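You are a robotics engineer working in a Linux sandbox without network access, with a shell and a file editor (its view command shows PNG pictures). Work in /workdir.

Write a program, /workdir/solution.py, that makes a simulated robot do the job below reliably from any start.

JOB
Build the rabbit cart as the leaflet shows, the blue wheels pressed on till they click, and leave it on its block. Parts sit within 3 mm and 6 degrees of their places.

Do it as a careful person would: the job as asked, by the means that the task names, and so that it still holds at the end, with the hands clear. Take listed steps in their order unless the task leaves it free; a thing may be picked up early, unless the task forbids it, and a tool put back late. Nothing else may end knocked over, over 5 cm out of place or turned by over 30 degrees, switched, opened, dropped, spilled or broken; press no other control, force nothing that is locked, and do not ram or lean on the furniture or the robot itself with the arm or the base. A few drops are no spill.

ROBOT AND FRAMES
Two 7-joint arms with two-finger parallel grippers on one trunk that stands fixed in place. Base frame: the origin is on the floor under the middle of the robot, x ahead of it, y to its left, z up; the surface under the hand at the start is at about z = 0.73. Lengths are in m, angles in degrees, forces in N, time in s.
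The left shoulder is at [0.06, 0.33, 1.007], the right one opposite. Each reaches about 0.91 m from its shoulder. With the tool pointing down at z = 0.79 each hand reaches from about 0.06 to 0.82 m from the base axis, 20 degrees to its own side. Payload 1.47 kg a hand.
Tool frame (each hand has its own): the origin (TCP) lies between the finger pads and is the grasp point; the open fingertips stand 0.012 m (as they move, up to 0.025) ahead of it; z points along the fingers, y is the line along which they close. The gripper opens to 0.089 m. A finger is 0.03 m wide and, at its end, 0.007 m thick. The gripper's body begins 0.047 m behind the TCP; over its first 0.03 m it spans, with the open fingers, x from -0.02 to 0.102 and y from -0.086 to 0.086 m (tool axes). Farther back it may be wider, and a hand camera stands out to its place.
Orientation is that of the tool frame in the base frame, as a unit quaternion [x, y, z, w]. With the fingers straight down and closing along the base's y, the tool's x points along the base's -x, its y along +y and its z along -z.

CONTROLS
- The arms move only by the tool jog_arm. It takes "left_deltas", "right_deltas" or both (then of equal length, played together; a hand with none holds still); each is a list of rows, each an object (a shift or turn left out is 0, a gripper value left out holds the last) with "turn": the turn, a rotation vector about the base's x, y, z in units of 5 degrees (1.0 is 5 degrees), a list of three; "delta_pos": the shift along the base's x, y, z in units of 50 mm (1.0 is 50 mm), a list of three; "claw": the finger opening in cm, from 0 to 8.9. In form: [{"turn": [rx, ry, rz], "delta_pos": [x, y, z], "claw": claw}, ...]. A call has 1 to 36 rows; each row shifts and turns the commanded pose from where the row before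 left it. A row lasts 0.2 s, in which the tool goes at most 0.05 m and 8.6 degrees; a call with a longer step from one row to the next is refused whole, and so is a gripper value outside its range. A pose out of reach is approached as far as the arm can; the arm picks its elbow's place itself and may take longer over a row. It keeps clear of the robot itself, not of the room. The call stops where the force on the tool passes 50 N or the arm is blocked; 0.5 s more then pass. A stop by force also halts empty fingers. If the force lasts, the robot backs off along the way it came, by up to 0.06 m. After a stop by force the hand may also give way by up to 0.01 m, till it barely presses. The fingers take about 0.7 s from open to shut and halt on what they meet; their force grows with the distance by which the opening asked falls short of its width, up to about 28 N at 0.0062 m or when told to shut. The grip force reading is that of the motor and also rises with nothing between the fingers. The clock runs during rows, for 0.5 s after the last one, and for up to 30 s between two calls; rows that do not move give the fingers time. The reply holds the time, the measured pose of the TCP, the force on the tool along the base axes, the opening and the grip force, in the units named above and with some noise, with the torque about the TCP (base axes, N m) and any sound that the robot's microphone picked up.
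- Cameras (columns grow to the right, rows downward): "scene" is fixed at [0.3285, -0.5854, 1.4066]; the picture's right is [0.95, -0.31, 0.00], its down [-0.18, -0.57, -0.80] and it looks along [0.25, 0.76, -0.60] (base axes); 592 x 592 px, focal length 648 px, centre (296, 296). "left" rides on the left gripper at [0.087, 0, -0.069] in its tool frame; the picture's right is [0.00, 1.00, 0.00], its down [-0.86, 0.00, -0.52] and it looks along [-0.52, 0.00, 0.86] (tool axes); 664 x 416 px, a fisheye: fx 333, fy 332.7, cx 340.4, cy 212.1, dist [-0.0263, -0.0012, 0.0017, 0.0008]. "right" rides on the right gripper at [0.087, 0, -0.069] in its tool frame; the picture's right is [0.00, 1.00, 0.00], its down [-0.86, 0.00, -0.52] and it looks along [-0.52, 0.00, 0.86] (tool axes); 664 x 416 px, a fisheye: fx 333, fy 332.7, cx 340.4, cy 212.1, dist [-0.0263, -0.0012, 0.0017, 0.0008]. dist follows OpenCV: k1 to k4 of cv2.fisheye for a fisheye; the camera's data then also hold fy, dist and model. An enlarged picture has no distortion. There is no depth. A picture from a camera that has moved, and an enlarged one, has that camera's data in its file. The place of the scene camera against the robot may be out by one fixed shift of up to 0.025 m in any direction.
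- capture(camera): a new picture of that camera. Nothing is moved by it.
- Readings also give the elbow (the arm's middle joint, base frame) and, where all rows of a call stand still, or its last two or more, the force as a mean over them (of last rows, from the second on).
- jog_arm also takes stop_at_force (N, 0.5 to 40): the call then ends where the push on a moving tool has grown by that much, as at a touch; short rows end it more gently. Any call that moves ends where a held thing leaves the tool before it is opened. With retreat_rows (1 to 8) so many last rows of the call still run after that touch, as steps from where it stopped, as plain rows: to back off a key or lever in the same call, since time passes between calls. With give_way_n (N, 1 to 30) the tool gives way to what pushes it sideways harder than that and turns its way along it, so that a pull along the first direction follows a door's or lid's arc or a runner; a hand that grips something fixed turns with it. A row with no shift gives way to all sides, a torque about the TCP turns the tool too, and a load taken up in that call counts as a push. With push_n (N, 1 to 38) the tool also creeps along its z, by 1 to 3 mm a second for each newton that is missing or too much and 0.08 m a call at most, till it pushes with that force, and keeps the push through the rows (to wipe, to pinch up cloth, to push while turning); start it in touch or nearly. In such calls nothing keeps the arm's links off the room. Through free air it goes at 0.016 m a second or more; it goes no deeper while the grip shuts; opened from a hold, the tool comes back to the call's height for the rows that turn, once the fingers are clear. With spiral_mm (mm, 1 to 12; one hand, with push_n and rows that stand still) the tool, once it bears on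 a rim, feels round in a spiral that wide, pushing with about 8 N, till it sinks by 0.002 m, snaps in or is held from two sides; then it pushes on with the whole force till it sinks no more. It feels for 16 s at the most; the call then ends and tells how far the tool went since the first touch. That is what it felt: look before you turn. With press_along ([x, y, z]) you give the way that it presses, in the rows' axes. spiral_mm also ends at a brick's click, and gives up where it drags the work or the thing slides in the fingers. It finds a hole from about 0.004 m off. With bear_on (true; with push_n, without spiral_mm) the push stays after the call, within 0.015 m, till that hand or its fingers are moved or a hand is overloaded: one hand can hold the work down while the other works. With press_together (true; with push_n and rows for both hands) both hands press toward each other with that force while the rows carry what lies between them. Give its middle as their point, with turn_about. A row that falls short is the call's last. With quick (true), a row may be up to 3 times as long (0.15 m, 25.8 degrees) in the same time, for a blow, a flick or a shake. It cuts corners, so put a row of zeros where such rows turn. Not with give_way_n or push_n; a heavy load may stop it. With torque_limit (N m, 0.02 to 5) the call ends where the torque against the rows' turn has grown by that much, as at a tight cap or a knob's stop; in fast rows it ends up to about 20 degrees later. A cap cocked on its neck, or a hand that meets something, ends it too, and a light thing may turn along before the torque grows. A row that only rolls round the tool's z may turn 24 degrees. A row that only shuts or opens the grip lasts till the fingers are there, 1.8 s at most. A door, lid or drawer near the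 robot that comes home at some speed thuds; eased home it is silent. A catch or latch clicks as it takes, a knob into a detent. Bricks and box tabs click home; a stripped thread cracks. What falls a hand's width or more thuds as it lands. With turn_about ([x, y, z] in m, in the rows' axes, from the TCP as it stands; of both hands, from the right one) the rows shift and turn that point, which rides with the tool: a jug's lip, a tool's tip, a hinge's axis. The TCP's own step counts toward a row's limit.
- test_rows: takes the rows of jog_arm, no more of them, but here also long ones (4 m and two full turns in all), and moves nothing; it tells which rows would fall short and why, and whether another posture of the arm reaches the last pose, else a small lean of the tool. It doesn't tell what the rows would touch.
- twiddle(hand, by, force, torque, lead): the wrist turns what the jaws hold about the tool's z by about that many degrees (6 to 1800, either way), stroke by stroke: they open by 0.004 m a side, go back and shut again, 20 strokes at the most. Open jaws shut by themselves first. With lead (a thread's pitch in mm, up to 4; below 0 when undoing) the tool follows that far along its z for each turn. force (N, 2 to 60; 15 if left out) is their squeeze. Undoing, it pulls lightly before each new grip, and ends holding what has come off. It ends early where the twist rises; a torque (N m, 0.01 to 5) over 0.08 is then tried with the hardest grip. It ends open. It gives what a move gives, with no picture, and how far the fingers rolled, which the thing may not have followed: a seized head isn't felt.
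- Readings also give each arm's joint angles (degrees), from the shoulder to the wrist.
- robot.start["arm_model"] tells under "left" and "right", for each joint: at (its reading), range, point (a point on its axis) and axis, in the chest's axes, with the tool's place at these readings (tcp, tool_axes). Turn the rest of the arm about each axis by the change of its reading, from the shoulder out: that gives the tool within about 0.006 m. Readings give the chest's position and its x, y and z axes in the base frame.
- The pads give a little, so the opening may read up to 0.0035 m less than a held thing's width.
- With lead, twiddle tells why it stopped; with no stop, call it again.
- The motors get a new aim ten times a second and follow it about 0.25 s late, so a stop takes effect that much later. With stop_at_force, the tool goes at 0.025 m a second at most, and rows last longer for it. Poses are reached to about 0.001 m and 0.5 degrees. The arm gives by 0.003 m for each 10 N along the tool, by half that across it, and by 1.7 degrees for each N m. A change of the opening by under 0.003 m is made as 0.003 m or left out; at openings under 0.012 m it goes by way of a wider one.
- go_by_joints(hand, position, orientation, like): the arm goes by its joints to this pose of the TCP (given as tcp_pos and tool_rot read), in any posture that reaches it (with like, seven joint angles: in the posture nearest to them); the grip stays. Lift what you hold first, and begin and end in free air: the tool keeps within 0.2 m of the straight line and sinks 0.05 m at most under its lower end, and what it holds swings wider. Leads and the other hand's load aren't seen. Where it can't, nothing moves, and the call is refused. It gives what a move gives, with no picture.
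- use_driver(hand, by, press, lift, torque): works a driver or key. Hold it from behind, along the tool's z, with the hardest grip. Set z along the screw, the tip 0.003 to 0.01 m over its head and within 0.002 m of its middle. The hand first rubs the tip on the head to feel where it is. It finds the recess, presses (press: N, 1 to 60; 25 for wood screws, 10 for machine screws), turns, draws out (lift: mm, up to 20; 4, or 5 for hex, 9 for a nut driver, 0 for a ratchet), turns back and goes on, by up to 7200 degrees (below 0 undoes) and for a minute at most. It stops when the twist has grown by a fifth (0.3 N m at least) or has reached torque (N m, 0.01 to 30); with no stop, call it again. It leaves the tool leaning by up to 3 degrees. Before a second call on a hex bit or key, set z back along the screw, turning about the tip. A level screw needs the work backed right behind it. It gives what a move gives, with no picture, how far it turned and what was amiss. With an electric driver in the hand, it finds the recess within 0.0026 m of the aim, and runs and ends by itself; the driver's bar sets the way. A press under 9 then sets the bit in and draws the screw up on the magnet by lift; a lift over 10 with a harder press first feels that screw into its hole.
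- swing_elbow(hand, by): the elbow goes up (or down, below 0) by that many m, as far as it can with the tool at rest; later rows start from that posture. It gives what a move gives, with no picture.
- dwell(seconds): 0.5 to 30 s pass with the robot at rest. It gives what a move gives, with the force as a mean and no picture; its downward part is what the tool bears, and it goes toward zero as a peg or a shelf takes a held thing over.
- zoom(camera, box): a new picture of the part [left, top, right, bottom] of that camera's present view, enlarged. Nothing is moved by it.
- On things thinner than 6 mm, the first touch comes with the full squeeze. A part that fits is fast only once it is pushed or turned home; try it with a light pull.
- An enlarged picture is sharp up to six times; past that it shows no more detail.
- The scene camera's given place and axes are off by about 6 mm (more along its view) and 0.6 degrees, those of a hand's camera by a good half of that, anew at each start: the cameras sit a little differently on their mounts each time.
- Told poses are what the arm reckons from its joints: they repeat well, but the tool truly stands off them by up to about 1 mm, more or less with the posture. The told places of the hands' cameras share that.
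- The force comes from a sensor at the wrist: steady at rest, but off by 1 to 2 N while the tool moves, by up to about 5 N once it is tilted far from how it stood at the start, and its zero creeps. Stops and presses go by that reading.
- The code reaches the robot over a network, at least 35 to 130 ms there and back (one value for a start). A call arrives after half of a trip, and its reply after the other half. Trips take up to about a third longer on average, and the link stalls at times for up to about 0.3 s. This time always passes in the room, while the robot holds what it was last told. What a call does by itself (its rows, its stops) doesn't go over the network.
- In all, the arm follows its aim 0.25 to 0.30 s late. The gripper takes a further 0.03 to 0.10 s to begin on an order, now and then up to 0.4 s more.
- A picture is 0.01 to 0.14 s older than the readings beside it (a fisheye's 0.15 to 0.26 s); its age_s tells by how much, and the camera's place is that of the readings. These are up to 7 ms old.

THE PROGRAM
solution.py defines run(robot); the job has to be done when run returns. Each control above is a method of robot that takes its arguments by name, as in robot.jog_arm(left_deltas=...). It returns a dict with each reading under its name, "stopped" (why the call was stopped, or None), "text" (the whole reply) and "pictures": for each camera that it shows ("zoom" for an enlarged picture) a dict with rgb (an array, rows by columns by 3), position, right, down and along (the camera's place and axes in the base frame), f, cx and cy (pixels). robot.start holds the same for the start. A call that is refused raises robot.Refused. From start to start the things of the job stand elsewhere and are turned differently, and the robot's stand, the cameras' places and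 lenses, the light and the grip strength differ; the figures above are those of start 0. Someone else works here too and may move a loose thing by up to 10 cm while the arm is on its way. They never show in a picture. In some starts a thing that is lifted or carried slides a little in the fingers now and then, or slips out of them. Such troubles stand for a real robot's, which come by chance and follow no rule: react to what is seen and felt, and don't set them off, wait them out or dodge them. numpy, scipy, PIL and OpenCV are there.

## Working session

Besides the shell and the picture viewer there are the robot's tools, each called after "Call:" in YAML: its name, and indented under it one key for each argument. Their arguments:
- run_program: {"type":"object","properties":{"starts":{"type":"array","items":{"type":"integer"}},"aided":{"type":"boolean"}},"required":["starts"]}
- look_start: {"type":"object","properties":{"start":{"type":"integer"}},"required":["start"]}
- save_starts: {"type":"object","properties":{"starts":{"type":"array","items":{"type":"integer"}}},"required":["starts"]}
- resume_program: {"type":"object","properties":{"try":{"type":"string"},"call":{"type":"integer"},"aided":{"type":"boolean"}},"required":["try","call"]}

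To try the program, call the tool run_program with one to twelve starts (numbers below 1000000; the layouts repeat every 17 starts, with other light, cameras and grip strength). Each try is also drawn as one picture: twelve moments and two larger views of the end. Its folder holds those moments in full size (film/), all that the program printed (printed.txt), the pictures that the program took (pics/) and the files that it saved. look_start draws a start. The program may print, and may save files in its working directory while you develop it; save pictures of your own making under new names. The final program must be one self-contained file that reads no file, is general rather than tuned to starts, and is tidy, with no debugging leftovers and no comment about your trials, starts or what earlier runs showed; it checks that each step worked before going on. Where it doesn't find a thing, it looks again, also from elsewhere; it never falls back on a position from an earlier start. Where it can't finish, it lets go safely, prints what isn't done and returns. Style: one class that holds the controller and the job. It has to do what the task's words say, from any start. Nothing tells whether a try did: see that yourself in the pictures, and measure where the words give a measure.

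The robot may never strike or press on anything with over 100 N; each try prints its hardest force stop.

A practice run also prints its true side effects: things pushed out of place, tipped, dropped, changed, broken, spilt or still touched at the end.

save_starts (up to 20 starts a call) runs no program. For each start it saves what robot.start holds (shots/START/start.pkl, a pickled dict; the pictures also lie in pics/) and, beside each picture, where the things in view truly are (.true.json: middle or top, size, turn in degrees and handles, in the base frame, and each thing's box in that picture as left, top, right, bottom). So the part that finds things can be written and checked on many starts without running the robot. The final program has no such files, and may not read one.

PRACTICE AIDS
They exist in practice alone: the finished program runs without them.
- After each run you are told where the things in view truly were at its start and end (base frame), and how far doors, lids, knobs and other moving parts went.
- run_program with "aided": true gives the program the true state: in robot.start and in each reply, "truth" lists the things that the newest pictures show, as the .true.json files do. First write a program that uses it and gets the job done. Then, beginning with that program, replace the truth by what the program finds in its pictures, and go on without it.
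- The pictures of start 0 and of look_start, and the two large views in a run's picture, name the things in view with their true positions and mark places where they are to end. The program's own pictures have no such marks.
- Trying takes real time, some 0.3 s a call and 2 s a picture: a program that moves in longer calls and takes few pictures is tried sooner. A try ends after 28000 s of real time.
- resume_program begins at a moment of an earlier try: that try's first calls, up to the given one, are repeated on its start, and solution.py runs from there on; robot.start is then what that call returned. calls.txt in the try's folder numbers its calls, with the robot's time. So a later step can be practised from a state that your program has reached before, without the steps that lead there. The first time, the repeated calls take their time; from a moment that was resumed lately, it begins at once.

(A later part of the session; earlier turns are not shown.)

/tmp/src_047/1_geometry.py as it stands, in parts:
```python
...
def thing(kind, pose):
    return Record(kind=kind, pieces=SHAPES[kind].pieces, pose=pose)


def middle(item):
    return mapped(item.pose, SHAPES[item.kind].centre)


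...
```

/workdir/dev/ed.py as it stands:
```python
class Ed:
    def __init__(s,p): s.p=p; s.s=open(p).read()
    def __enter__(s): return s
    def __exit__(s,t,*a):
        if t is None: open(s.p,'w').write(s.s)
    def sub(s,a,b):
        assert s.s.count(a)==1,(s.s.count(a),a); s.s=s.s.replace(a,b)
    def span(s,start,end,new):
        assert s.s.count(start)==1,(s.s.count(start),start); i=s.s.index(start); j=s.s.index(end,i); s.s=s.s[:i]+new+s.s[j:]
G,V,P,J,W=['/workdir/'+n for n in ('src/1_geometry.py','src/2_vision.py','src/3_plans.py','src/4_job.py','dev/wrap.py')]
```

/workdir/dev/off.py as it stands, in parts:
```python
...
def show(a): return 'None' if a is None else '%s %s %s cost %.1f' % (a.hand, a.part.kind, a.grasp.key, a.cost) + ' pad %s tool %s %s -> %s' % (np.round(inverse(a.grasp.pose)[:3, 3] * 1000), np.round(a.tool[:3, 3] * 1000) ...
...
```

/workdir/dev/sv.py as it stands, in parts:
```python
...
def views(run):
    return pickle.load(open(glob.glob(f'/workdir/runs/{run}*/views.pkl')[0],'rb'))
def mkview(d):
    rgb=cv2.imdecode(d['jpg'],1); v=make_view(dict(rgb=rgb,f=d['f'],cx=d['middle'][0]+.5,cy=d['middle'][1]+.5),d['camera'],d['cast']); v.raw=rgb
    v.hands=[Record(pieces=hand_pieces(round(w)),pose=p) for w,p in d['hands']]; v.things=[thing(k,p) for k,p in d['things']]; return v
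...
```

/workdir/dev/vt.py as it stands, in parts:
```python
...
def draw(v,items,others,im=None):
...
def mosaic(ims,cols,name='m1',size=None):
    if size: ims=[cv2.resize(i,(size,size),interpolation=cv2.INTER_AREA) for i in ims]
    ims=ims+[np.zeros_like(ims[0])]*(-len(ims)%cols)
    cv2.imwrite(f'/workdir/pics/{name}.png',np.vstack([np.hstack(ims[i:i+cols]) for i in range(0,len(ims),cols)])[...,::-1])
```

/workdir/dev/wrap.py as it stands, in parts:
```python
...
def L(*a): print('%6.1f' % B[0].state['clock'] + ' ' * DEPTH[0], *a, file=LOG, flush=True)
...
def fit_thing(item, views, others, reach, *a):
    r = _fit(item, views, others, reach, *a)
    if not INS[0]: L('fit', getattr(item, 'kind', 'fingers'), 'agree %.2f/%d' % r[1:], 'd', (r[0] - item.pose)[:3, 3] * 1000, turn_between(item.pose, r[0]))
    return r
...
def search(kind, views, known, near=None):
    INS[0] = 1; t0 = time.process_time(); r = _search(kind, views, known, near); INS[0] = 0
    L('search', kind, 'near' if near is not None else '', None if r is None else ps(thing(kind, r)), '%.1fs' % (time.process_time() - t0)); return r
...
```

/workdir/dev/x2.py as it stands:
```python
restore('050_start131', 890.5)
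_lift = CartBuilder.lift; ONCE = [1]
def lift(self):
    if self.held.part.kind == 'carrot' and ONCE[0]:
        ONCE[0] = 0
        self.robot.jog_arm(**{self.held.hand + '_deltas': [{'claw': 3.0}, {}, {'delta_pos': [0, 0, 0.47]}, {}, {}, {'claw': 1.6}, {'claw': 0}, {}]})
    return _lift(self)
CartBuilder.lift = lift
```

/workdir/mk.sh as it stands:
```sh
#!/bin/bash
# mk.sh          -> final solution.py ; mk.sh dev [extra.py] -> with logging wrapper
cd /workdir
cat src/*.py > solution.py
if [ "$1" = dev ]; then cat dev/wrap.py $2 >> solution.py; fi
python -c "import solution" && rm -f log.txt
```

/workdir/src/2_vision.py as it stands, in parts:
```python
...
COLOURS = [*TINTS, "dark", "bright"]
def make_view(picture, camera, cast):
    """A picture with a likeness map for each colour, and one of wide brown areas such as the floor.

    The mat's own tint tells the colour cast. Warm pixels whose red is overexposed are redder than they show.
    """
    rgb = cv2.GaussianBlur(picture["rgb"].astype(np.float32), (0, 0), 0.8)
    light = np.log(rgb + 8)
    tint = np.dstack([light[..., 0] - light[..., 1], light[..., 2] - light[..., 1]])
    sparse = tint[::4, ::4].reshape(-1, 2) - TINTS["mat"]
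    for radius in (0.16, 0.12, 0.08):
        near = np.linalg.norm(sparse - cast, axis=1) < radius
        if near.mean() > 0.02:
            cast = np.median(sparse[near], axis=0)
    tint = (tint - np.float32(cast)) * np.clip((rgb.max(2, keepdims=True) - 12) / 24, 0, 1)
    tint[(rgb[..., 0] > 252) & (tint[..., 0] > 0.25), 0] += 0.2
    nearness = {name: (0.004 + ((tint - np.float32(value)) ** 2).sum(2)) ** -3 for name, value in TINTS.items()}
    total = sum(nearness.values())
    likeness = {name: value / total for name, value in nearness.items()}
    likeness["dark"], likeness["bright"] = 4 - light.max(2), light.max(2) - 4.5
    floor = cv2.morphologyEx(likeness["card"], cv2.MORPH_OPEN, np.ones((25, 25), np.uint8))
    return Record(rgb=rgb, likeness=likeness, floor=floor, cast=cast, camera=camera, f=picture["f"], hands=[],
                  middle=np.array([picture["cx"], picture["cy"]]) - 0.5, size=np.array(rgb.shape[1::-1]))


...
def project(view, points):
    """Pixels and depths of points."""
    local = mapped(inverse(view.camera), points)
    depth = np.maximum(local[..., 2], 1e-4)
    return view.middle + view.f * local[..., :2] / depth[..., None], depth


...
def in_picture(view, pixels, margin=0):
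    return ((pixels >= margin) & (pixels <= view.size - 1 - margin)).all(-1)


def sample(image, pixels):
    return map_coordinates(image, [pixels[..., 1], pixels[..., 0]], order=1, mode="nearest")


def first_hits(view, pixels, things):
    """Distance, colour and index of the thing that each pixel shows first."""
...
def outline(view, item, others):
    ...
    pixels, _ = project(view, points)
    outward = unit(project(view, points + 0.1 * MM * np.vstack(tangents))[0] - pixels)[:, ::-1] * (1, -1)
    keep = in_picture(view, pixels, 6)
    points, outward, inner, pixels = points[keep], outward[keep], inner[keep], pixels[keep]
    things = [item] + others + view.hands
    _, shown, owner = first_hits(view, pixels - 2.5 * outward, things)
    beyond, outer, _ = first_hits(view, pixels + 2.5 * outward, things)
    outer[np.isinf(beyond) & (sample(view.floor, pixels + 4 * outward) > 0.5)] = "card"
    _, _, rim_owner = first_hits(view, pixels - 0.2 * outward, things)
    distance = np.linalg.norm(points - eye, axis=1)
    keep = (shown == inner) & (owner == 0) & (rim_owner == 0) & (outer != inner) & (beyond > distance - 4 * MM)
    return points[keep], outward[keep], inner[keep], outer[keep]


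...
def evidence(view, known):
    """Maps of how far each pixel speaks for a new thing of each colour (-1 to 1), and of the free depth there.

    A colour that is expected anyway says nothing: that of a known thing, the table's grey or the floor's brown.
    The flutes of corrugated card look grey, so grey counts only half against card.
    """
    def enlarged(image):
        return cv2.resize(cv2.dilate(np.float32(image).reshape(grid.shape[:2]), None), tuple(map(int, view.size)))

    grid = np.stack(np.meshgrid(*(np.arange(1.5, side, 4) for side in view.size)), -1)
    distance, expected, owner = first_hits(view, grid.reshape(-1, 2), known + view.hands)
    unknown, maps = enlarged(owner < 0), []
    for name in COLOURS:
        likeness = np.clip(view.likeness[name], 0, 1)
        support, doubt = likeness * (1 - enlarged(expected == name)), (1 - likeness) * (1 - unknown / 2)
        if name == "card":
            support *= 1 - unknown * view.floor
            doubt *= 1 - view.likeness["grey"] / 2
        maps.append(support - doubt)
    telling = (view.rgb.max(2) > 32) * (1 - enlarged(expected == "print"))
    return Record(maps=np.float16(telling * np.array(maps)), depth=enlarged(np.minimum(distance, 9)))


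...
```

View /workdir/runs/051_start131/film.png

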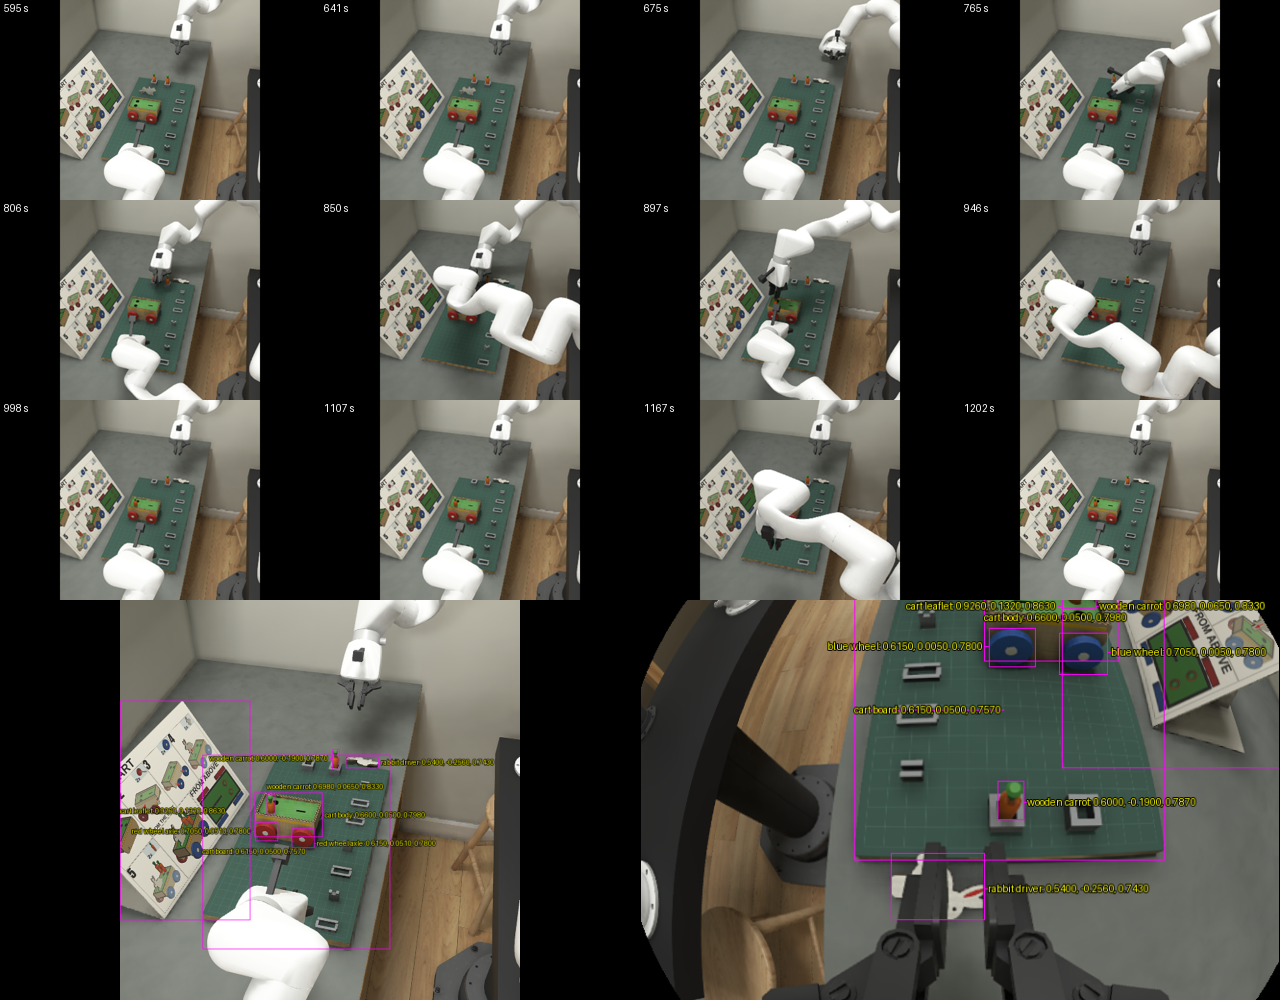

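```bash
cd /workdir; cat dev/sv.py; sed -n 1,70p runs/051_start131/log.txt | cut -c1-170 | grep -v "fit \(axle\|wheel\|body\)"; cat dev/reg.py
```

```text
"""sv.py run n n n ... : draws logged views with the known things' outlines"""
exec(open('/workdir/dev/vt.py').read())
import glob
def views(run):
    return pickle.load(open(glob.glob(f'/workdir/runs/{run}*/views.pkl')[0],'rb'))
def mkview(d):
    rgb=cv2.imdecode(d['jpg'],1); v=make_view(dict(rgb=rgb,f=d['f'],cx=d['middle'][0]+.5,cy=d['middle'][1]+.5),d['camera'],d['cast']); v.raw=rgb
    v.hands=[Record(pieces=hand_pieces(round(w)),pose=p) for w,p in d['hands']]; v.things=[thing(k,p) for k,p in d['things']]; return v
if __name__=='__main__':
    D=views(sys.argv[1]); ims=[]
    for n in sys.argv[2:]:
        raw=n.endswith('r'); n=int(n.rstrip('r')); v=mkview(D[n])
        after=[thing(k,p) for k,p in D[min(n+1,len(D)-1) if n>=0 else n]['things']]
        im=v.raw.copy() if raw else draw(v,[t for t in v.things if t.kind in MARKS],v.things)
        cv2.putText(im,str(n),(5,25),0,.8,(255,255,0),2); ims.append(im)
    mosaic(ims,min(3,len(ims)) if len(ims)<7 else 4,size=None if len(ims)<3 else 560 if len(ims)<7 else 440)
 897.3 make_safe
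 897.3  park left
 900.0   =travel left [-50. 330. 180.](h-90 l-50,-0) e [-0.4  0.2 -0.3] [-0.2  0.2 -0. ] F [-0.7 -0.8 -0.2]  0.1s
 902.1   =claw left 14 14.0 0.0s
 902.1  park right
 906.1   =travel right [ -50. -330.  180.](h90 l50,-0) e [-0.7 -0.5  0.8] [0.  0.1 0.2] F [-0.4  0.7  0.3]  0.1s
 908.3   =claw right 14 14.3 0.0s
 909.6  look#0 left f317 located [-0.3 -0.3 -0.4]
 912.3  look#1 left f316 located [ 0.5 -0.4 -0.4]
 912.3  park left
 915.2   =travel left [-50. 330. 180.](h-90 l-50,-0) e [ 0.1  0.3 -0.3] [-0.1  0.1 -0.1] F [-0.6 -1.  -0.1]  0.0s
 917.3  look#2 right f317 located [ 0.2  0.3 -0. ]
 920.0  look#3 right f319 located [-0.1  0.3  0. ]
 920.0  park right
 922.9   =travel right [ -50. -330.  180.](h90 l50,-0) e [ 0.  -0.7 -0.2] [-0.2  0.1  0.3] F [-0.3  0.4  0. ]  0.0s
 923.8  fit carrot agree 0.95/62 d [ 0.2 -0.2  0. ] [0.1 0.1 0. ]
 923.8  fit carrot agree 0.76/62 d [-0.  -0.1 -0.1] [0.  0.1 0. ]
 923.8  fit rabbit agree 0.01/235 d [-0.1 -0.1  0.2] [0.1 0.1 0.1]
 923.8  fit rabbit agree 0.04/208 d [-0.4 -0.5  3. ] [ 0.3  0.2 -0.7]
 923.8  fit rabbit agree 0.01/235 d [-0.1 -0.1  0.2] [0.1 0.1 0.1]
 923.8  fit rabbit agree 0.04/208 d [-0.4 -0.5  3. ] [ 0.3  0.2 -0.7]
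 923.8  search rabbit  None 4.9s
 934.4  look#4 left f286 located [-0.3  0.5 -0.2]
 938.6  look#5 left f345 located [1.4 0.2 0.4]
 943.1  look#6 left f342 located [-1.1 -0.3 -0.3]
 946.4  look#7 left f387 located [-0.1 -0.1  0.2]
 946.4  park left
 949.7   =travel left [-50. 330. 180.](h-90 l-50,-0) e [ 0.2  0.  -0.4] [-0.2 -0.2 -0.5] F [-0.4 -0.4  0.3]  0.0s
 953.2  look#8 right f286 located [ 0.  -0.4  0.1]
 957.4  look#9 right f342 located [-0.1 -0.3 -0.1]
 961.9  look#10 right f342 located [ 0.1  0.5 -0. ]
 965.2  look#11 right f385 located [ 0.  -0.   0.2]
 965.2  park right
 968.5   =travel right [ -50. -330.  180.](h90 l50,-0) e [-0.6  0.7  0.2] [0.1 0.  0.1] F [-0.6  0.5  0.2]  0.0s
 969.5  search rabbit  None 21.8s
 969.5 =survey 
        body [45.4 -0.  -0.2] z[-0.1  0.  57.3] x[57.3  0.1  0.1] 
        axle [90.1 45.4 30.2] z[ -0.2 -57.3   0.3] x 
        axle [ 0.3 45.4 30.1] z[  0.2 -57.3   0.3] x 
        wheel [ 90.  -44.6  30.3] z[-0.2 57.3  0.4] x 
        wheel [  0.7 -44.6  30.3] z[-0.3 57.3  0.4] x 
        carrot [83.  15.4 45.9] z[-0.1 -0.1 57.3] x 
        carrot [ -14.9 -239.4   -0.7] z[ 0.1 -0.4 57.3] x 36.0s
 969.5 fit_part the rabbit
 969.5  choose the rabbit
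 969.5   !! choose no rabbit is in sight
 969.5  !! fit_part no rabbit is in sight
 969.5 make_safe
 969.5  park left
 969.5  park right
 992.6  look#12 left f316 located [-0.4  0.3  0.2]
 995.2  look#13 left f317 located [ 0.2 -0.6 -0.6]
 995.2  park left
 998.1   =travel left [-50. 330. 180.](h-90 l-50,-0) e [ 0.1 -0.1 -0.5] [-0.1 -0.1 -0.1] F [-0.9 -1.  -0.1]  0.0s
1000.2  look#14 right f316 located [-0.1 -0.2 -0.4]
1003.0  look#15 right f319 located [0.1 0.1 0.4]
1003.0  park right
1005.8   =travel right [ -50. -330.  180.](h90 l50,-0) e [-0.4 -0.8  0.4] [ 0.  -0.2  0.1] F [-0.4  0.1 -0.1]  0.0s
1006.7  fit carrot agree 0.95/62 d [-0.1  0.  -0. ] [ 0.  0. -0.]
1006.7  fit carrot agree 0.76/66 d [-0.   0.  -0.1] [-0.1  0.   0. ]
"""reg.py SRC part nparts: re-runs logged searches (after the first survey, and the first survey's rabbit)"""
import sys,re,glob,os
src=sys.argv[1]; part,nparts=int(sys.argv[2]),int(sys.argv[3]); only=sys.argv[4] if len(sys.argv)>4 else ''
__name__='x'
t=open('/workdir/dev/vt.py').read().replace("/workdir/src/",src+"/"); exec(t)
def mkview(d):
    rgb=cv2.imdecode(d['jpg'],1); v=make_view(dict(rgb=rgb,f=d['f'],cx=d['middle'][0]+.5,cy=d['middle'][1]+.5),d['camera'],d['cast'])
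    v.hands=[Record(pieces=hand_pieces(round(w)),pose=p) for w,p in d['hands']]; return v
runs=[r for r in sorted(glob.glob('/workdir/runs/0[34]*')) if os.path.exists(r+'/views.pkl') and r.split('/')[-1][:3] in('034','038','039','040','043')]
for r in runs[part::nparts]:
    D=pickle.load(open(r+'/views.pkl','rb')); looks=[]; first=True; n=-1
    for line in open(r+'/log.txt'):
        m=re.search(r'look#(\d+) (\w+)',line)
        if m:
            n=int(m[1])
            if 'UNLOC' not in line: looks.append(n)
            continue
        if re.search(r' (make_safe|=watch_entry|=travel|=feel|=settle|let_go)',line) and not (looks and len(looks)>=2 and D[looks[-1]]['f']<900 and insurvey): looks=[]
        if ' make_safe' in line: insurvey=True; looks=[]
        if 'set_up' in line: insurvey=False
        if '=survey' in line: insurvey=False; first=False; looks=[]
        m=re.search(r' search (\w+) (near)? *(None|\w+ \[(.*?)\])',line)
        if not m or n+1>=len(D): continue
        kind=m[1]; near=bool(m[2]); 
        if only and kind!=only: continue
        if first and kind!='rabbit': continue
        if m[3]=='None': continue
        pos=np.array(m[4].split(),float)/1000
        after=[thing(k,p) for k,p in D[n+1]['things']]
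        cand=[t for t in after if t.kind==kind]
        if not cand: continue
        if near:
            things=[thing(k,p) for k,p in D[n]['things']]; it=min((t for t in things if t.kind==kind),key=lambda t:np.linalg.norm(t.pose[:3,3]-pos))
            known=[t for t in things if t is not it]; vs=looks[-2:]
        else:
            it=min(cand,key=lambda t:np.linalg.norm(t.pose[:3,3]-pos)); known=[t for t in after if t is not it and not(first and t.kind=='rabbit holder')]; vs=looks
        t0=time.time(); res=search(kind,[mkview(D[k]) for k in vs],known,it.pose if near else None)
        e=None if res is None else np.linalg.norm(res[:3,3]-pos)*1000
        print(r.split('/')[-1],line.split()[0],kind,'near' if near else 'first' if first else 'glob',len(vs),'NONE' if e is None else ('ok' if e<3 else 'DIFF')+' %.1f'%e,'%.0fs'%(time.time()-t0),flush=True)
```

```bash
cd /workdir; cat dev/vt.py; python dev/sv.py 051_start131 2r 3r 8r 9r 10r 11r
```

```text
import pickle,time,sys
exec(''.join(open(f'/workdir/src/{n}').read() for n in ('1_geometry.py','2_vision.py','3_plans.py','4_job.py')))
np.set_printoptions(precision=2,suppress=True,linewidth=220)
def layout(B0=(.045,0)):
    b=np.array([*B0,0]); T=[thing('body',frame(origin=b))]
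    for k,p,R in [('axle',(-.15,.249,.0257),turn(X,90)),('axle',(-.15,.104,.0257),turn(X,90)),('wheel',(-.15,-.061,.0257),turn(X,-90)),('wheel',(-.15,-.126,.0257),turn(X,-90)),('rabbit',(-.15,-.195,0),np.eye(3)),('carrot',(-.06,-.24,0),np.eye(3)),('carrot',(.015,-.24,0),np.eye(3))]:
        T.append(thing(k,frame(R,b+p)))
    F=[thing('board',np.eye(4))]+[thing(t.kind+' holder',frame(origin=t.pose[:3,3]*[1,1,0])) for t in T]
    return T,F
def load(run,B=None,quiet=True):
    log=pickle.load(open(f'/workdir/runs/{run}/log.pkl','rb'))
    if log[-1]['tag']=='B': B=log.pop()['B']
    W=frame(origin=-np.array([B[0]-.045,B[1],.75])); V={}; E={}
    for e in log:
        h=e['cam']
        if h=='scene' or e['pic'].get('model'): continue
        tools={k:W@frame(Rotation.from_quat(e['read'][k+'_tool_rot']).as_matrix(),e['read'][k+'_tcp_pos']) for k in HANDS}
        told=W@camera_of(e['pic']); T=tools[h]
        v=make_view(e['pic'],T@E.get(h,np.eye(4))@inverse(T)@told,np.zeros(2)); v.raw=e['pic']['rgb']; v.tool=T; v.width=e['read'][h+'_width']; v.hand=h
        v.hands=[Record(pieces=hand_pieces(round(e['read'][k+'_width']*1000)),pose=tools[k]) for k in HANDS]
        t0=time.time()
        if h not in E and e['pic']['f']<300: fit_camera(v,lambda v,r:edge_sightings(v,thing('board',np.eye(4)),[],r),[.015,.008,.004,.002],.005,.5)
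        a=fit_camera(v,grid_sightings,[.004,.002,.001] if h in E or e['pic']['f']<300 else [.009,.004,.002,.001],.002 if h in E else .005,.3)
        if a: E[h]=inverse(T)@v.camera@inverse(told)@T
        D=inverse(T)@v.camera@inverse(told)@T
        if not quiet: print('%-8s'%e['tag'],'cast',v.cast,a,'dt',1000*T[:3,:3].T@(v.camera-told)[:3,3],'dr',turn_between(np.eye(4),D),'%.2fs'%(time.time()-t0))
        v.ok=a; V[e['tag']]=v
    return V
PAL={'mat':(0,90,70),'green':(0,255,0),'red':(255,0,0),'orange':(255,140,0),'blue':(0,60,255),'card':(170,130,70),'yellow':(255,255,0),'grey':(128,128,128)}
def classes(v): return sum(m[...,None]*np.array(PAL[k]) for k,m in v.likeness.items() if k in PAL).astype(np.uint8)
def draw(v,items,others,im=None):
    im=np.clip(v.rgb,0,255).astype(np.uint8) if im is None else im
    for it in items:
        o=[x for x in others if x is not it]
        P=outline(v,it,o)[0]; seen,_=edge_sightings(v,it,o,.0007)
        good=seen[abs((seen[:,:3]*seen[:,3:6]).sum(1)-seen[:,6])<2*seen[:,7]+.00015,:3]
        for Q,c in ((P,(255,255,255)),(good,(255,0,255))):
            for u in project(v,Q)[0]: cv2.circle(im,(int(u[0]*16),int(u[1]*16)),18,c,-1,cv2.LINE_AA,4)
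    return im
def mosaic(ims,cols,name='m1',size=None):
    if size: ims=[cv2.resize(i,(size,size),interpolation=cv2.INTER_AREA) for i in ims]
    ims=ims+[np.zeros_like(ims[0])]*(-len(ims)%cols)
    cv2.imwrite(f'/workdir/pics/{name}.png',np.vstack([np.hstack(ims[i:i+cols]) for i in range(0,len(ims),cols)])[...,::-1])
```

View /workdir/pics/m1.png

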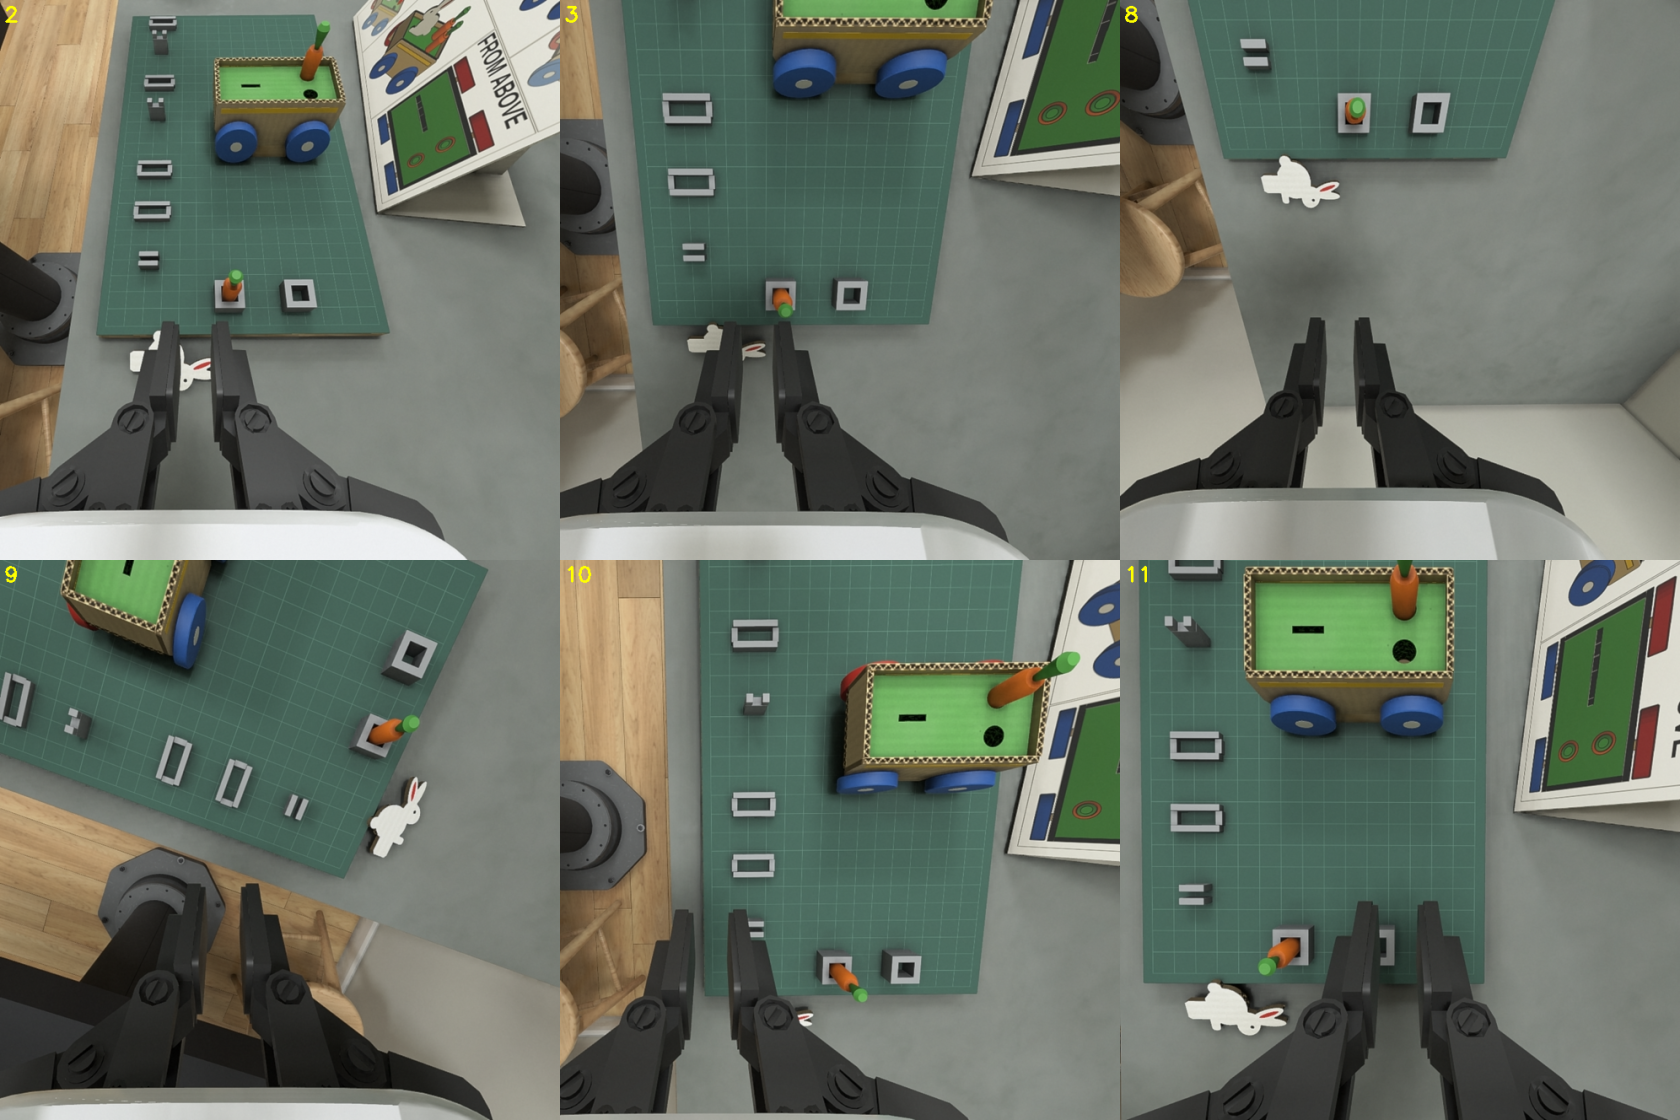

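```bash
cd /workdir; cat > /tmp/br.py <<'E'
__name__='x'
exec(open('/workdir/dev/sv.py').read())
import os
runs=[r.split('/')[-1] for r in sorted(glob.glob('/workdir/runs/0[345]*')) if os.path.exists(r+'/views.pkl') and r.split('/')[-1][:3] in('040','043','034')]
grid=np.array([(x,y,-.02) for x in np.arange(-.18,.3,.01) for y in np.arange(-.42,.42,.01) if abs(x)>.17 or abs(y)>.29])
for r in runs:
    D=views(r); out=[]
    for n,d in enumerate(D):
        if d['f']>400 or n<4 or len(out)>=5: continue
        v=mkview(d); L=np.log(v.rgb.max(2)+8)
        px=project(v,grid)[0]; px=px[in_picture(v,px)]
        if len(px)<50: continue
        _,_,own=first_hits(v,px,v.things+v.hands); px=px[(own<0)&(sample(v.likeness['grey'],px)>.5)]
        if len(px)<50: continue
        t=sample(L,px); m=np.median(L[v.likeness['mat']>.8]); g=np.median(L[v.likeness['grey']>.5])
        out.append('m%3.0f t%+.2f(%+.2f,%+.2f) g%+.2f'%(np.exp(m),np.median(t)-m,np.percentile(t,5)-m,np.percentile(t,97)-m,g-m))
    print(r,' | '.join(out[:4]))
E
python /tmp/br.py
```

```text
034_start35 m104 t+0.26(+0.12,+0.40) g+0.27 | m113 t+0.26(-0.06,+0.31) g+0.25 | m136 t+0.26(+0.11,+0.34) g+0.25 | m141 t+0.25(-0.17,+0.30) g+0.23
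034_start36 m112 t+0.23(+0.14,+0.35) g+0.24 | m125 t+0.24(+0.01,+0.30) g+0.22 | m105 t+0.25(+0.12,+0.35) g+0.25 | m109 t+0.23(-0.10,+0.27) g+0.23
034_start37 m122 t+0.23(+0.12,+0.39) g+0.23 | m122 t+0.24(-0.04,+0.29) g+0.21 | m103 t+0.24(+0.10,+0.33) g+0.23 | m108 t+0.21(-0.09,+0.27) g+0.21
034_start40 m127 t+0.23(+0.07,+0.43) g+0.26 | m139 t+0.23(-0.00,+0.29) g+0.23 | m126 t+0.24(+0.10,+0.33) g+0.23 | m118 t+0.23(-0.11,+0.27) g+0.21
034_start44 m108 t+0.23(+0.04,+0.33) g+0.24 | m115 t+0.24(-0.08,+0.29) g+0.23 | m130 t+0.25(+0.08,+0.32) g+0.24 | m124 t+0.24(-0.24,+0.28) g+0.24
034_start45 m120 t+0.25(+0.09,+0.37) g+0.26 | m115 t+0.26(-0.06,+0.30) g+0.25 | m125 t+0.25(+0.10,+0.33) g+0.23 | m122 t+0.24(-0.17,+0.29) g+0.21
034_start46 m101 t+0.25(+0.13,+0.44) g+0.24 | m119 t+0.25(-0.01,+0.31) g+0.22 | m104 t+0.24(+0.10,+0.34) g+0.24 | m103 t+0.24(-0.09,+0.28) g+0.23
034_start50 m130 t+0.23(+0.04,+0.29) g+0.23 | m125 t+0.24(-0.13,+0.29) g+0.20 | m110 t+0.25(+0.04,+0.30) g+0.24 | m112 t+0.23(-0.18,+0.27) g+0.22
040_start103 m112 t+0.27(+0.12,+0.42) g+0.27 | m118 t+0.28(-0.02,+0.33) g+0.24 | m124 t+0.25(+0.12,+0.33) g+0.25 | m119 t+0.24(-0.17,+0.29) g+0.24
040_start107 m105 t+0.25(+0.09,+0.40) g+0.27 | m 98 t+0.26(-0.04,+0.32) g+0.25 | m101 t+0.25(+0.12,+0.35) g+0.25 | m105 t+0.24(-0.16,+0.29) g+0.24
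040_start109 m118 t+0.25(+0.07,+0.29) g+0.24 | m114 t+0.25(-0.17,+0.30) g+0.22 | m119 t+0.25(+0.03,+0.29) g+0.25 | m112 t+0.25(-0.25,+0.29) g+0.22
040_start111 m 97 t+0.23(+0.13,+0.48) g+0.25 | m107 t+0.25(+0.01,+0.32) g+0.23 | m 98 t+0.24(+0.11,+0.36) g+0.23 | m 89 t+0.20(-0.07,+0.27) g+0.20
040_start113 m123 t+0.24(+0.10,+0.42) g+0.26 | m131 t+0.25(-0.00,+0.31) g+0.24 | m110 t+0.24(+0.11,+0.35) g+0.23 | m115 t+0.23(-0.16,+0.28) g+0.21
040_start114 m131 t+0.24(+0.07,+0.41) g+0.26 | m140 t+0.24(-0.04,+0.30) g+0.23 | m104 t+0.28(+0.16,+0.37) g+0.28 | m110 t+0.27(-0.08,+0.31) g+0.26
040_start116 m112 t+0.32(+0.17,+0.50) g+0.33 | m111 t+0.33(+0.02,+0.39) g+0.31 | m116 t+0.25(+0.03,+0.34) g+0.24 | m113 t+0.24(-0.12,+0.28) g+0.21
040_start118 m104 t+0.28(+0.13,+0.34) g+0.28 | m104 t+0.28(+0.01,+0.33) g+0.26 | m106 t+0.25(+0.08,+0.37) g+0.24 | m109 t+0.25(-0.11,+0.30) g+0.22
040_start121 m134 t+0.27(+0.14,+0.54) g+0.29 | m123 t+0.27(+0.08,+0.33) g+0.27 | m108 t+0.25(+0.10,+0.38) g+0.24 | m106 t+0.23(-0.09,+0.28) g+0.20
040_start61 m110 t+0.24(+0.08,+0.51) g+0.28 | m116 t+0.27(+0.05,+0.33) g+0.27 | m 93 t+0.26(+0.09,+0.40) g+0.25 | m100 t+0.25(-0.15,+0.29) g+0.25
043_start122 m 94 t+0.24(+0.08,+0.45) g+0.27 | m 95 t+0.25(+0.02,+0.31) g+0.24 | m 88 t+0.24(+0.11,+0.36) g+0.25 | m 82 t+0.21(-0.09,+0.27) g+0.22
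043_start123 m117 t+0.24(+0.05,+0.35) g+0.23 | m118 t+0.24(-0.06,+0.29) g+0.22 | m107 t+0.25(+0.13,+0.32) g+0.24 | m117 t+0.24(-0.15,+0.28) g+0.21
043_start124 m125 t+0.23(+0.07,+0.55) g+0.30 | m118 t+0.27(+0.07,+0.34) g+0.27 | m104 t+0.25(+0.07,+0.41) g+0.22 | m103 t+0.24(-0.08,+0.28) g+0.20
043_start125 m109 t+0.24(+0.06,+0.41) g+0.27 | m108 t+0.25(-0.03,+0.30) g+0.24 | m116 t+0.24(+0.12,+0.34) g+0.24 | m115 t+0.23(-0.14,+0.27) g+0.22
043_start126 m113 t+0.28(+0.11,+0.41) g+0.28 | m105 t+0.28(-0.04,+0.34) g+0.26 | m121 t+0.28(+0.16,+0.35) g+0.27 | m114 t+0.27(-0.14,+0.31) g+0.25
043_start127 m100 t+0.23(+0.10,+0.45) g+0.28 | m125 t+0.24(+0.02,+0.31) g+0.25 | m118 t+0.31(+0.18,+0.41) g+0.29 | m119 t+0.30(-0.04,+0.33) g+0.28
043_start128 m109 t+0.25(+0.07,+0.31) g+0.26 | m101 t+0.26(-0.15,+0.31) g+0.25 | m101 t+0.24(+0.09,+0.31) g+0.24 | m100 t+0.23(-0.22,+0.28) g+0.21
043_start129 m110 t+0.21(-0.03,+0.42) g+0.25 | m 98 t+0.26(-0.04,+0.32) g+0.23 | m 96 t+0.25(+0.11,+0.36) g+0.24 | m 93 t+0.23(-0.18,+0.28) g+0.23
043_start130 m103 t+0.26(+0.11,+0.33) g+0.26 | m 94 t+0.27(-0.11,+0.31) g+0.25 | m117 t+0.25(+0.11,+0.32) g+0.23 | m104 t+0.23(-0.21,+0.29) g+0.21
043_start131 m125 t+0.26(+0.12,+0.45) g+0.26 | m125 t+0.27(+0.00,+0.31) g+0.24 | m109 t+0.25(+0.10,+0.36) g+0.24 | m102 t+0.25(-0.13,+0.29) g+0.22
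```

```bash
cd /workdir; cp -r src /tmp/src_051; python - <<'E'
exec(open('/workdir/dev/ed.py').read())
with Ed(V) as e:
    e.sub('''    """A picture with a likeness map for each colour, and one of wide brown areas such as the floor.

    The mat's own tint tells the colour cast. Warm pixels whose red is overexposed are redder than they show.
''','''    """A picture with a likeness map for each colour, and one of wide brown areas such as the floor.

    The mat's own tint tells the colour cast. Warm pixels whose red is overexposed are redder than they show.
    The table is as grey as the rabbit, but only a little brighter than the mat; its likeness is -1 on white.
''')
    e.sub('''    likeness["dark"], likeness["bright"] = 4 - light.max(2), light.max(2) - 4.5
''','''    shine = light.max(2)
    table = np.median((shine + 0.25 * likeness["mat"])[likeness["mat"] + likeness["grey"] > 0.5])
    likeness["table"] = likeness["grey"] * np.clip((table + 0.22 - shine) / 0.08, -1, 1)
    likeness["dark"], likeness["bright"] = 4 - shine, shine - 4.5
''')
    e.sub('''    _, _, rim_owner = first_hits(view, pixels - 0.2 * outward, things)
''','''    pale = np.isinf(beyond) & (inner == outer)
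    if sample(view.likeness["table"], pixels - 4 * outward)[pale].sum() < 0:
        outer[pale] = "table"
    _, _, rim_owner = first_hits(view, pixels - 0.2 * outward, things)
''')
    e.sub('''        if name == "card":
''','''        if name == "grey":
            support = np.maximum(support, -view.likeness["table"] * (1 - enlarged(owner >= 0)))
        if name == "card":
''')
E
cat > /tmp/t1.py <<'E'
__name__='x'
exec(open('/workdir/dev/sv.py').read())
D=views('051_start131')
for ks in ([0,1,2,3],list(range(12))):
    vs=[mkview(D[k]) for k in ks]; known=[t for t in vs[-1].things if t.kind!='rabbit']
    t0=time.time(); p=search('rabbit',vs,known); print(ks,time.time()-t0,None if p is None else (middle(thing('rabbit',p))*1000,np.degrees(p[:3,1])))
    if p is not None: print(fit_thing(thing('rabbit',p),vs,known,.002,.001,2)[1:])
it=thing('rabbit',p) if p is not None else None
ims=[]
for k in (2,8,9,11):
    v=vs[k]; ims.append(draw(v,[it] if it else [],known))
for k in (2,8,9,11):
    m=evidence(vs[k],known).maps[COLOURS.index('grey')].astype(np.float32); ims.append(np.dstack([np.uint8(127+127*m)]*3))
mosaic(ims,4,size=440)
E
python /tmp/t1.py
```

```text
[0, 1, 2, 3] 6.098471641540527 (array([ -75.87, -306.83,   -3.54]), array([ -4.55, -15.46,  54.98]))
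(np.float64(0.5707070707070707), 198)
[0, 1, 2, 3, 4, 5, 6, 7, 8, 9, 10, 11] 22.14211678504944 (array([ -75.39, -305.9 ,   -6.96]), array([ -0.02, -19.21,  53.98]))
(np.float64(0.6054216867469879), 664)
```

View /workdir/pics/m1.png

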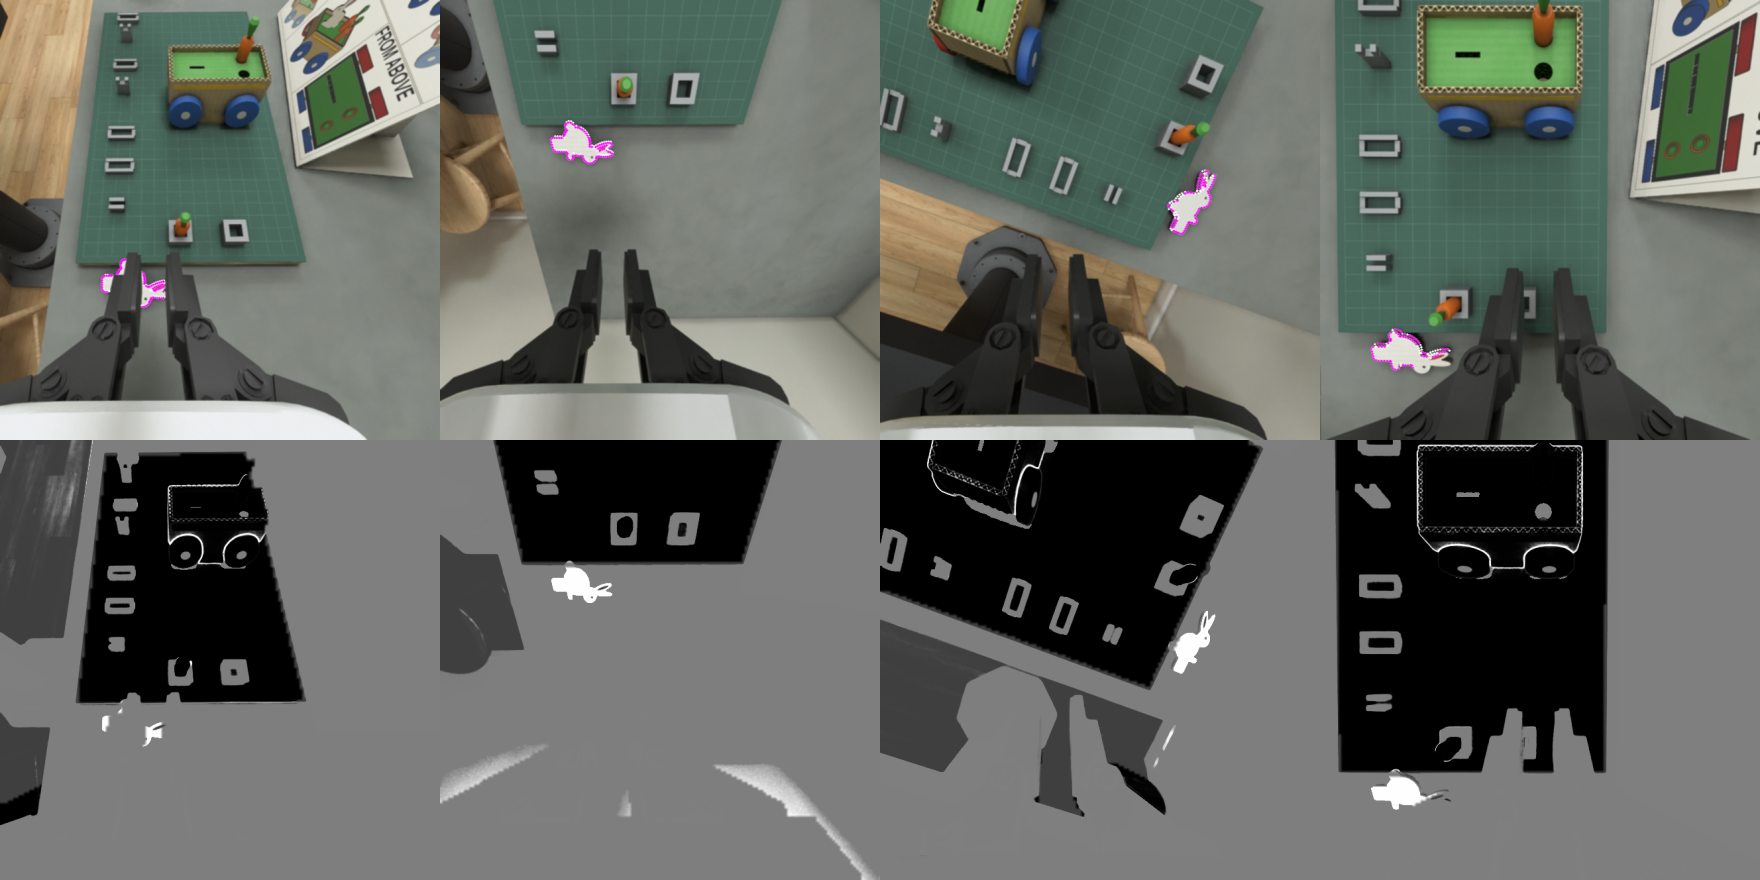

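```bash
cd /workdir; python - <<'E'
exec(open('/workdir/dev/ed.py').read())
with Ed(V) as e:
    e.sub('pale = np.isinf(beyond) & (inner == outer)','pale = np.isinf(beyond) & (inner == "grey") & (outer == "grey")')
E
nproc; cat > dev/cmpfit.py <<'E'
"""cmpfit.py OLD NEW: rabbit fits on logged single views, old against new code"""
import sys,glob,os,pickle,numpy as np,cv2
def load(src):
    n={'__name__':'x'}; exec(''.join(open(f).read() for f in sorted(glob.glob(src+'/*.py'))),n); return n
A,B=load(sys.argv[1]),load(sys.argv[2])
def fit(n,d,things):
    v=n['make_view'](dict(rgb=cv2.imdecode(d['jpg'],1),f=d['f'],cx=d['middle'][0]+.5,cy=d['middle'][1]+.5),d['camera'],d['cast'])
    v.hands=[n['Record'](pieces=n['hand_pieces'](round(w)),pose=p) for w,p in d['hands']]
    T=[n['thing'](k,p) for k,p in things]; it=[t for t in T if t.kind=='rabbit'][0]
    return n['fit_thing'](it,[v],[t for t in T if t is not it],.002,.001,2)
out=[]
for r in sorted(glob.glob('/workdir/runs/0[345]*/views.pkl')):
    if r.split('/')[-2][:3] not in ('039','040','043','047','048','050'): continue
    D=pickle.load(open(r,'rb'))
    for k,d in enumerate(D):
        rb=[p for kind,p in d['things'] if kind=='rabbit']
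        if not rb: continue
        loc=(np.linalg.inv(d['camera'])@rb[0]@[0,0,.045,1])[:3]
        if loc[2]<.02 or (abs(loc[:2]/loc[2]*d['f'])>200).any() or d['f']<400: continue
        a,b=fit(A,d,d['things']),fit(B,d,d['things'])
        if a[2]!=b[2]: print(r.split('/')[-2],k,'%.2f/%d -> %.2f/%d'%(*a[1:],*b[1:]),'d %.2f'%(np.linalg.norm((a[0]-b[0])[:3,3])*1000),flush=True)
        out.append(a[2]!=b[2])
print(len(out),sum(out))
E
(timeout 560 python dev/cmpfit.py /tmp/src_051 /workdir/src > /tmp/cmp.txt 2>&1 &) ; timeout 560 python dev/reg.py /workdir/src 0 1 rabbit > /tmp/reg.txt 2>&1; sleep 5; tail -45 /tmp/cmp.txt; awk '{print $6}' /tmp/reg.txt | sort | uniq -c; grep -v " ok " /tmp/reg.txt
```

```text
2
039_start2 98 0.81/442 -> 0.80/530 d 0.22
039_start2 103 0.81/401 -> 0.83/592 d 0.03
039_start2 108 0.79/385 -> 0.83/539 d 0.12
039_start5 90 0.55/319 -> 0.63/369 d 0.24
191 4
     59 ok
```

```bash
cd /workdir; ./mk.sh dev dev/x2.py
```

```text
(no output)
```

Call:
resume_program:
  try: "050_start131"
  call: 587

```text
start 131: the program ran to its end; ended at 1386 s after 304 calls; force stops 0; side effects: none; picture: runs/052_start131/film.png
truly, at the start (base frame, m): red wheel axle middle [0.51, 0.255, 0.775], turned 90.0 degrees; wooden carrot middle [0.6, -0.19, 0.787], turned -90.0 degrees; red wheel axle middle [0.51, 0.11, 0.775], turned 90.0 degrees; wooden carrot middle [0.675, -0.19, 0.787], turned -90.0 degrees; rabbit driver middle [0.511, -0.145, 0.796], turned -90.0 degrees; blue wheel middle [0.51, -0.011, 0.775], turned -64.0 degrees; blue wheel middle [0.51, -0.076, 0.775], turned -64.0 degrees; cart body middle [0.66, 0.05, 0.798], turned -90.0 degrees; cart board middle [0.615, 0.05, 0.757], turned -90.0 degrees
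truly, at the end (base frame, m): red wheel axle middle [0.615, 0.052, 0.78], turned -172.0 degrees; wooden carrot middle [0.698, 0.035, 0.833], turned -84.0 degrees; red wheel axle middle [0.705, 0.051, 0.78], turned -173.0 degrees; wooden carrot middle [0.698, 0.065, 0.833], turned -90.0 degrees; rabbit driver middle [0.631, 0.05, 0.846], turned -90.0 degrees; blue wheel middle [0.705, 0.005, 0.78], turned 0.0 degrees; blue wheel middle [0.615, 0.006, 0.78], turned 2.0 degrees; cart body middle [0.66, 0.05, 0.798], turned -90.0 degrees; cart board middle [0.615, 0.05, 0.757], turned -90.0 degrees; cart leaflet middle [0.926, 0.132, 0.863], turned -97.0 degrees
Mishap: the rabbit is not where it was expected.
Mishap: the rabbit is not where it was expected.
Mishap: the rabbit slipped out of the fingers.
The rabbit cart is built.
clock 1385.8 cpu 219 wall 864 looks 52 MB 603
```

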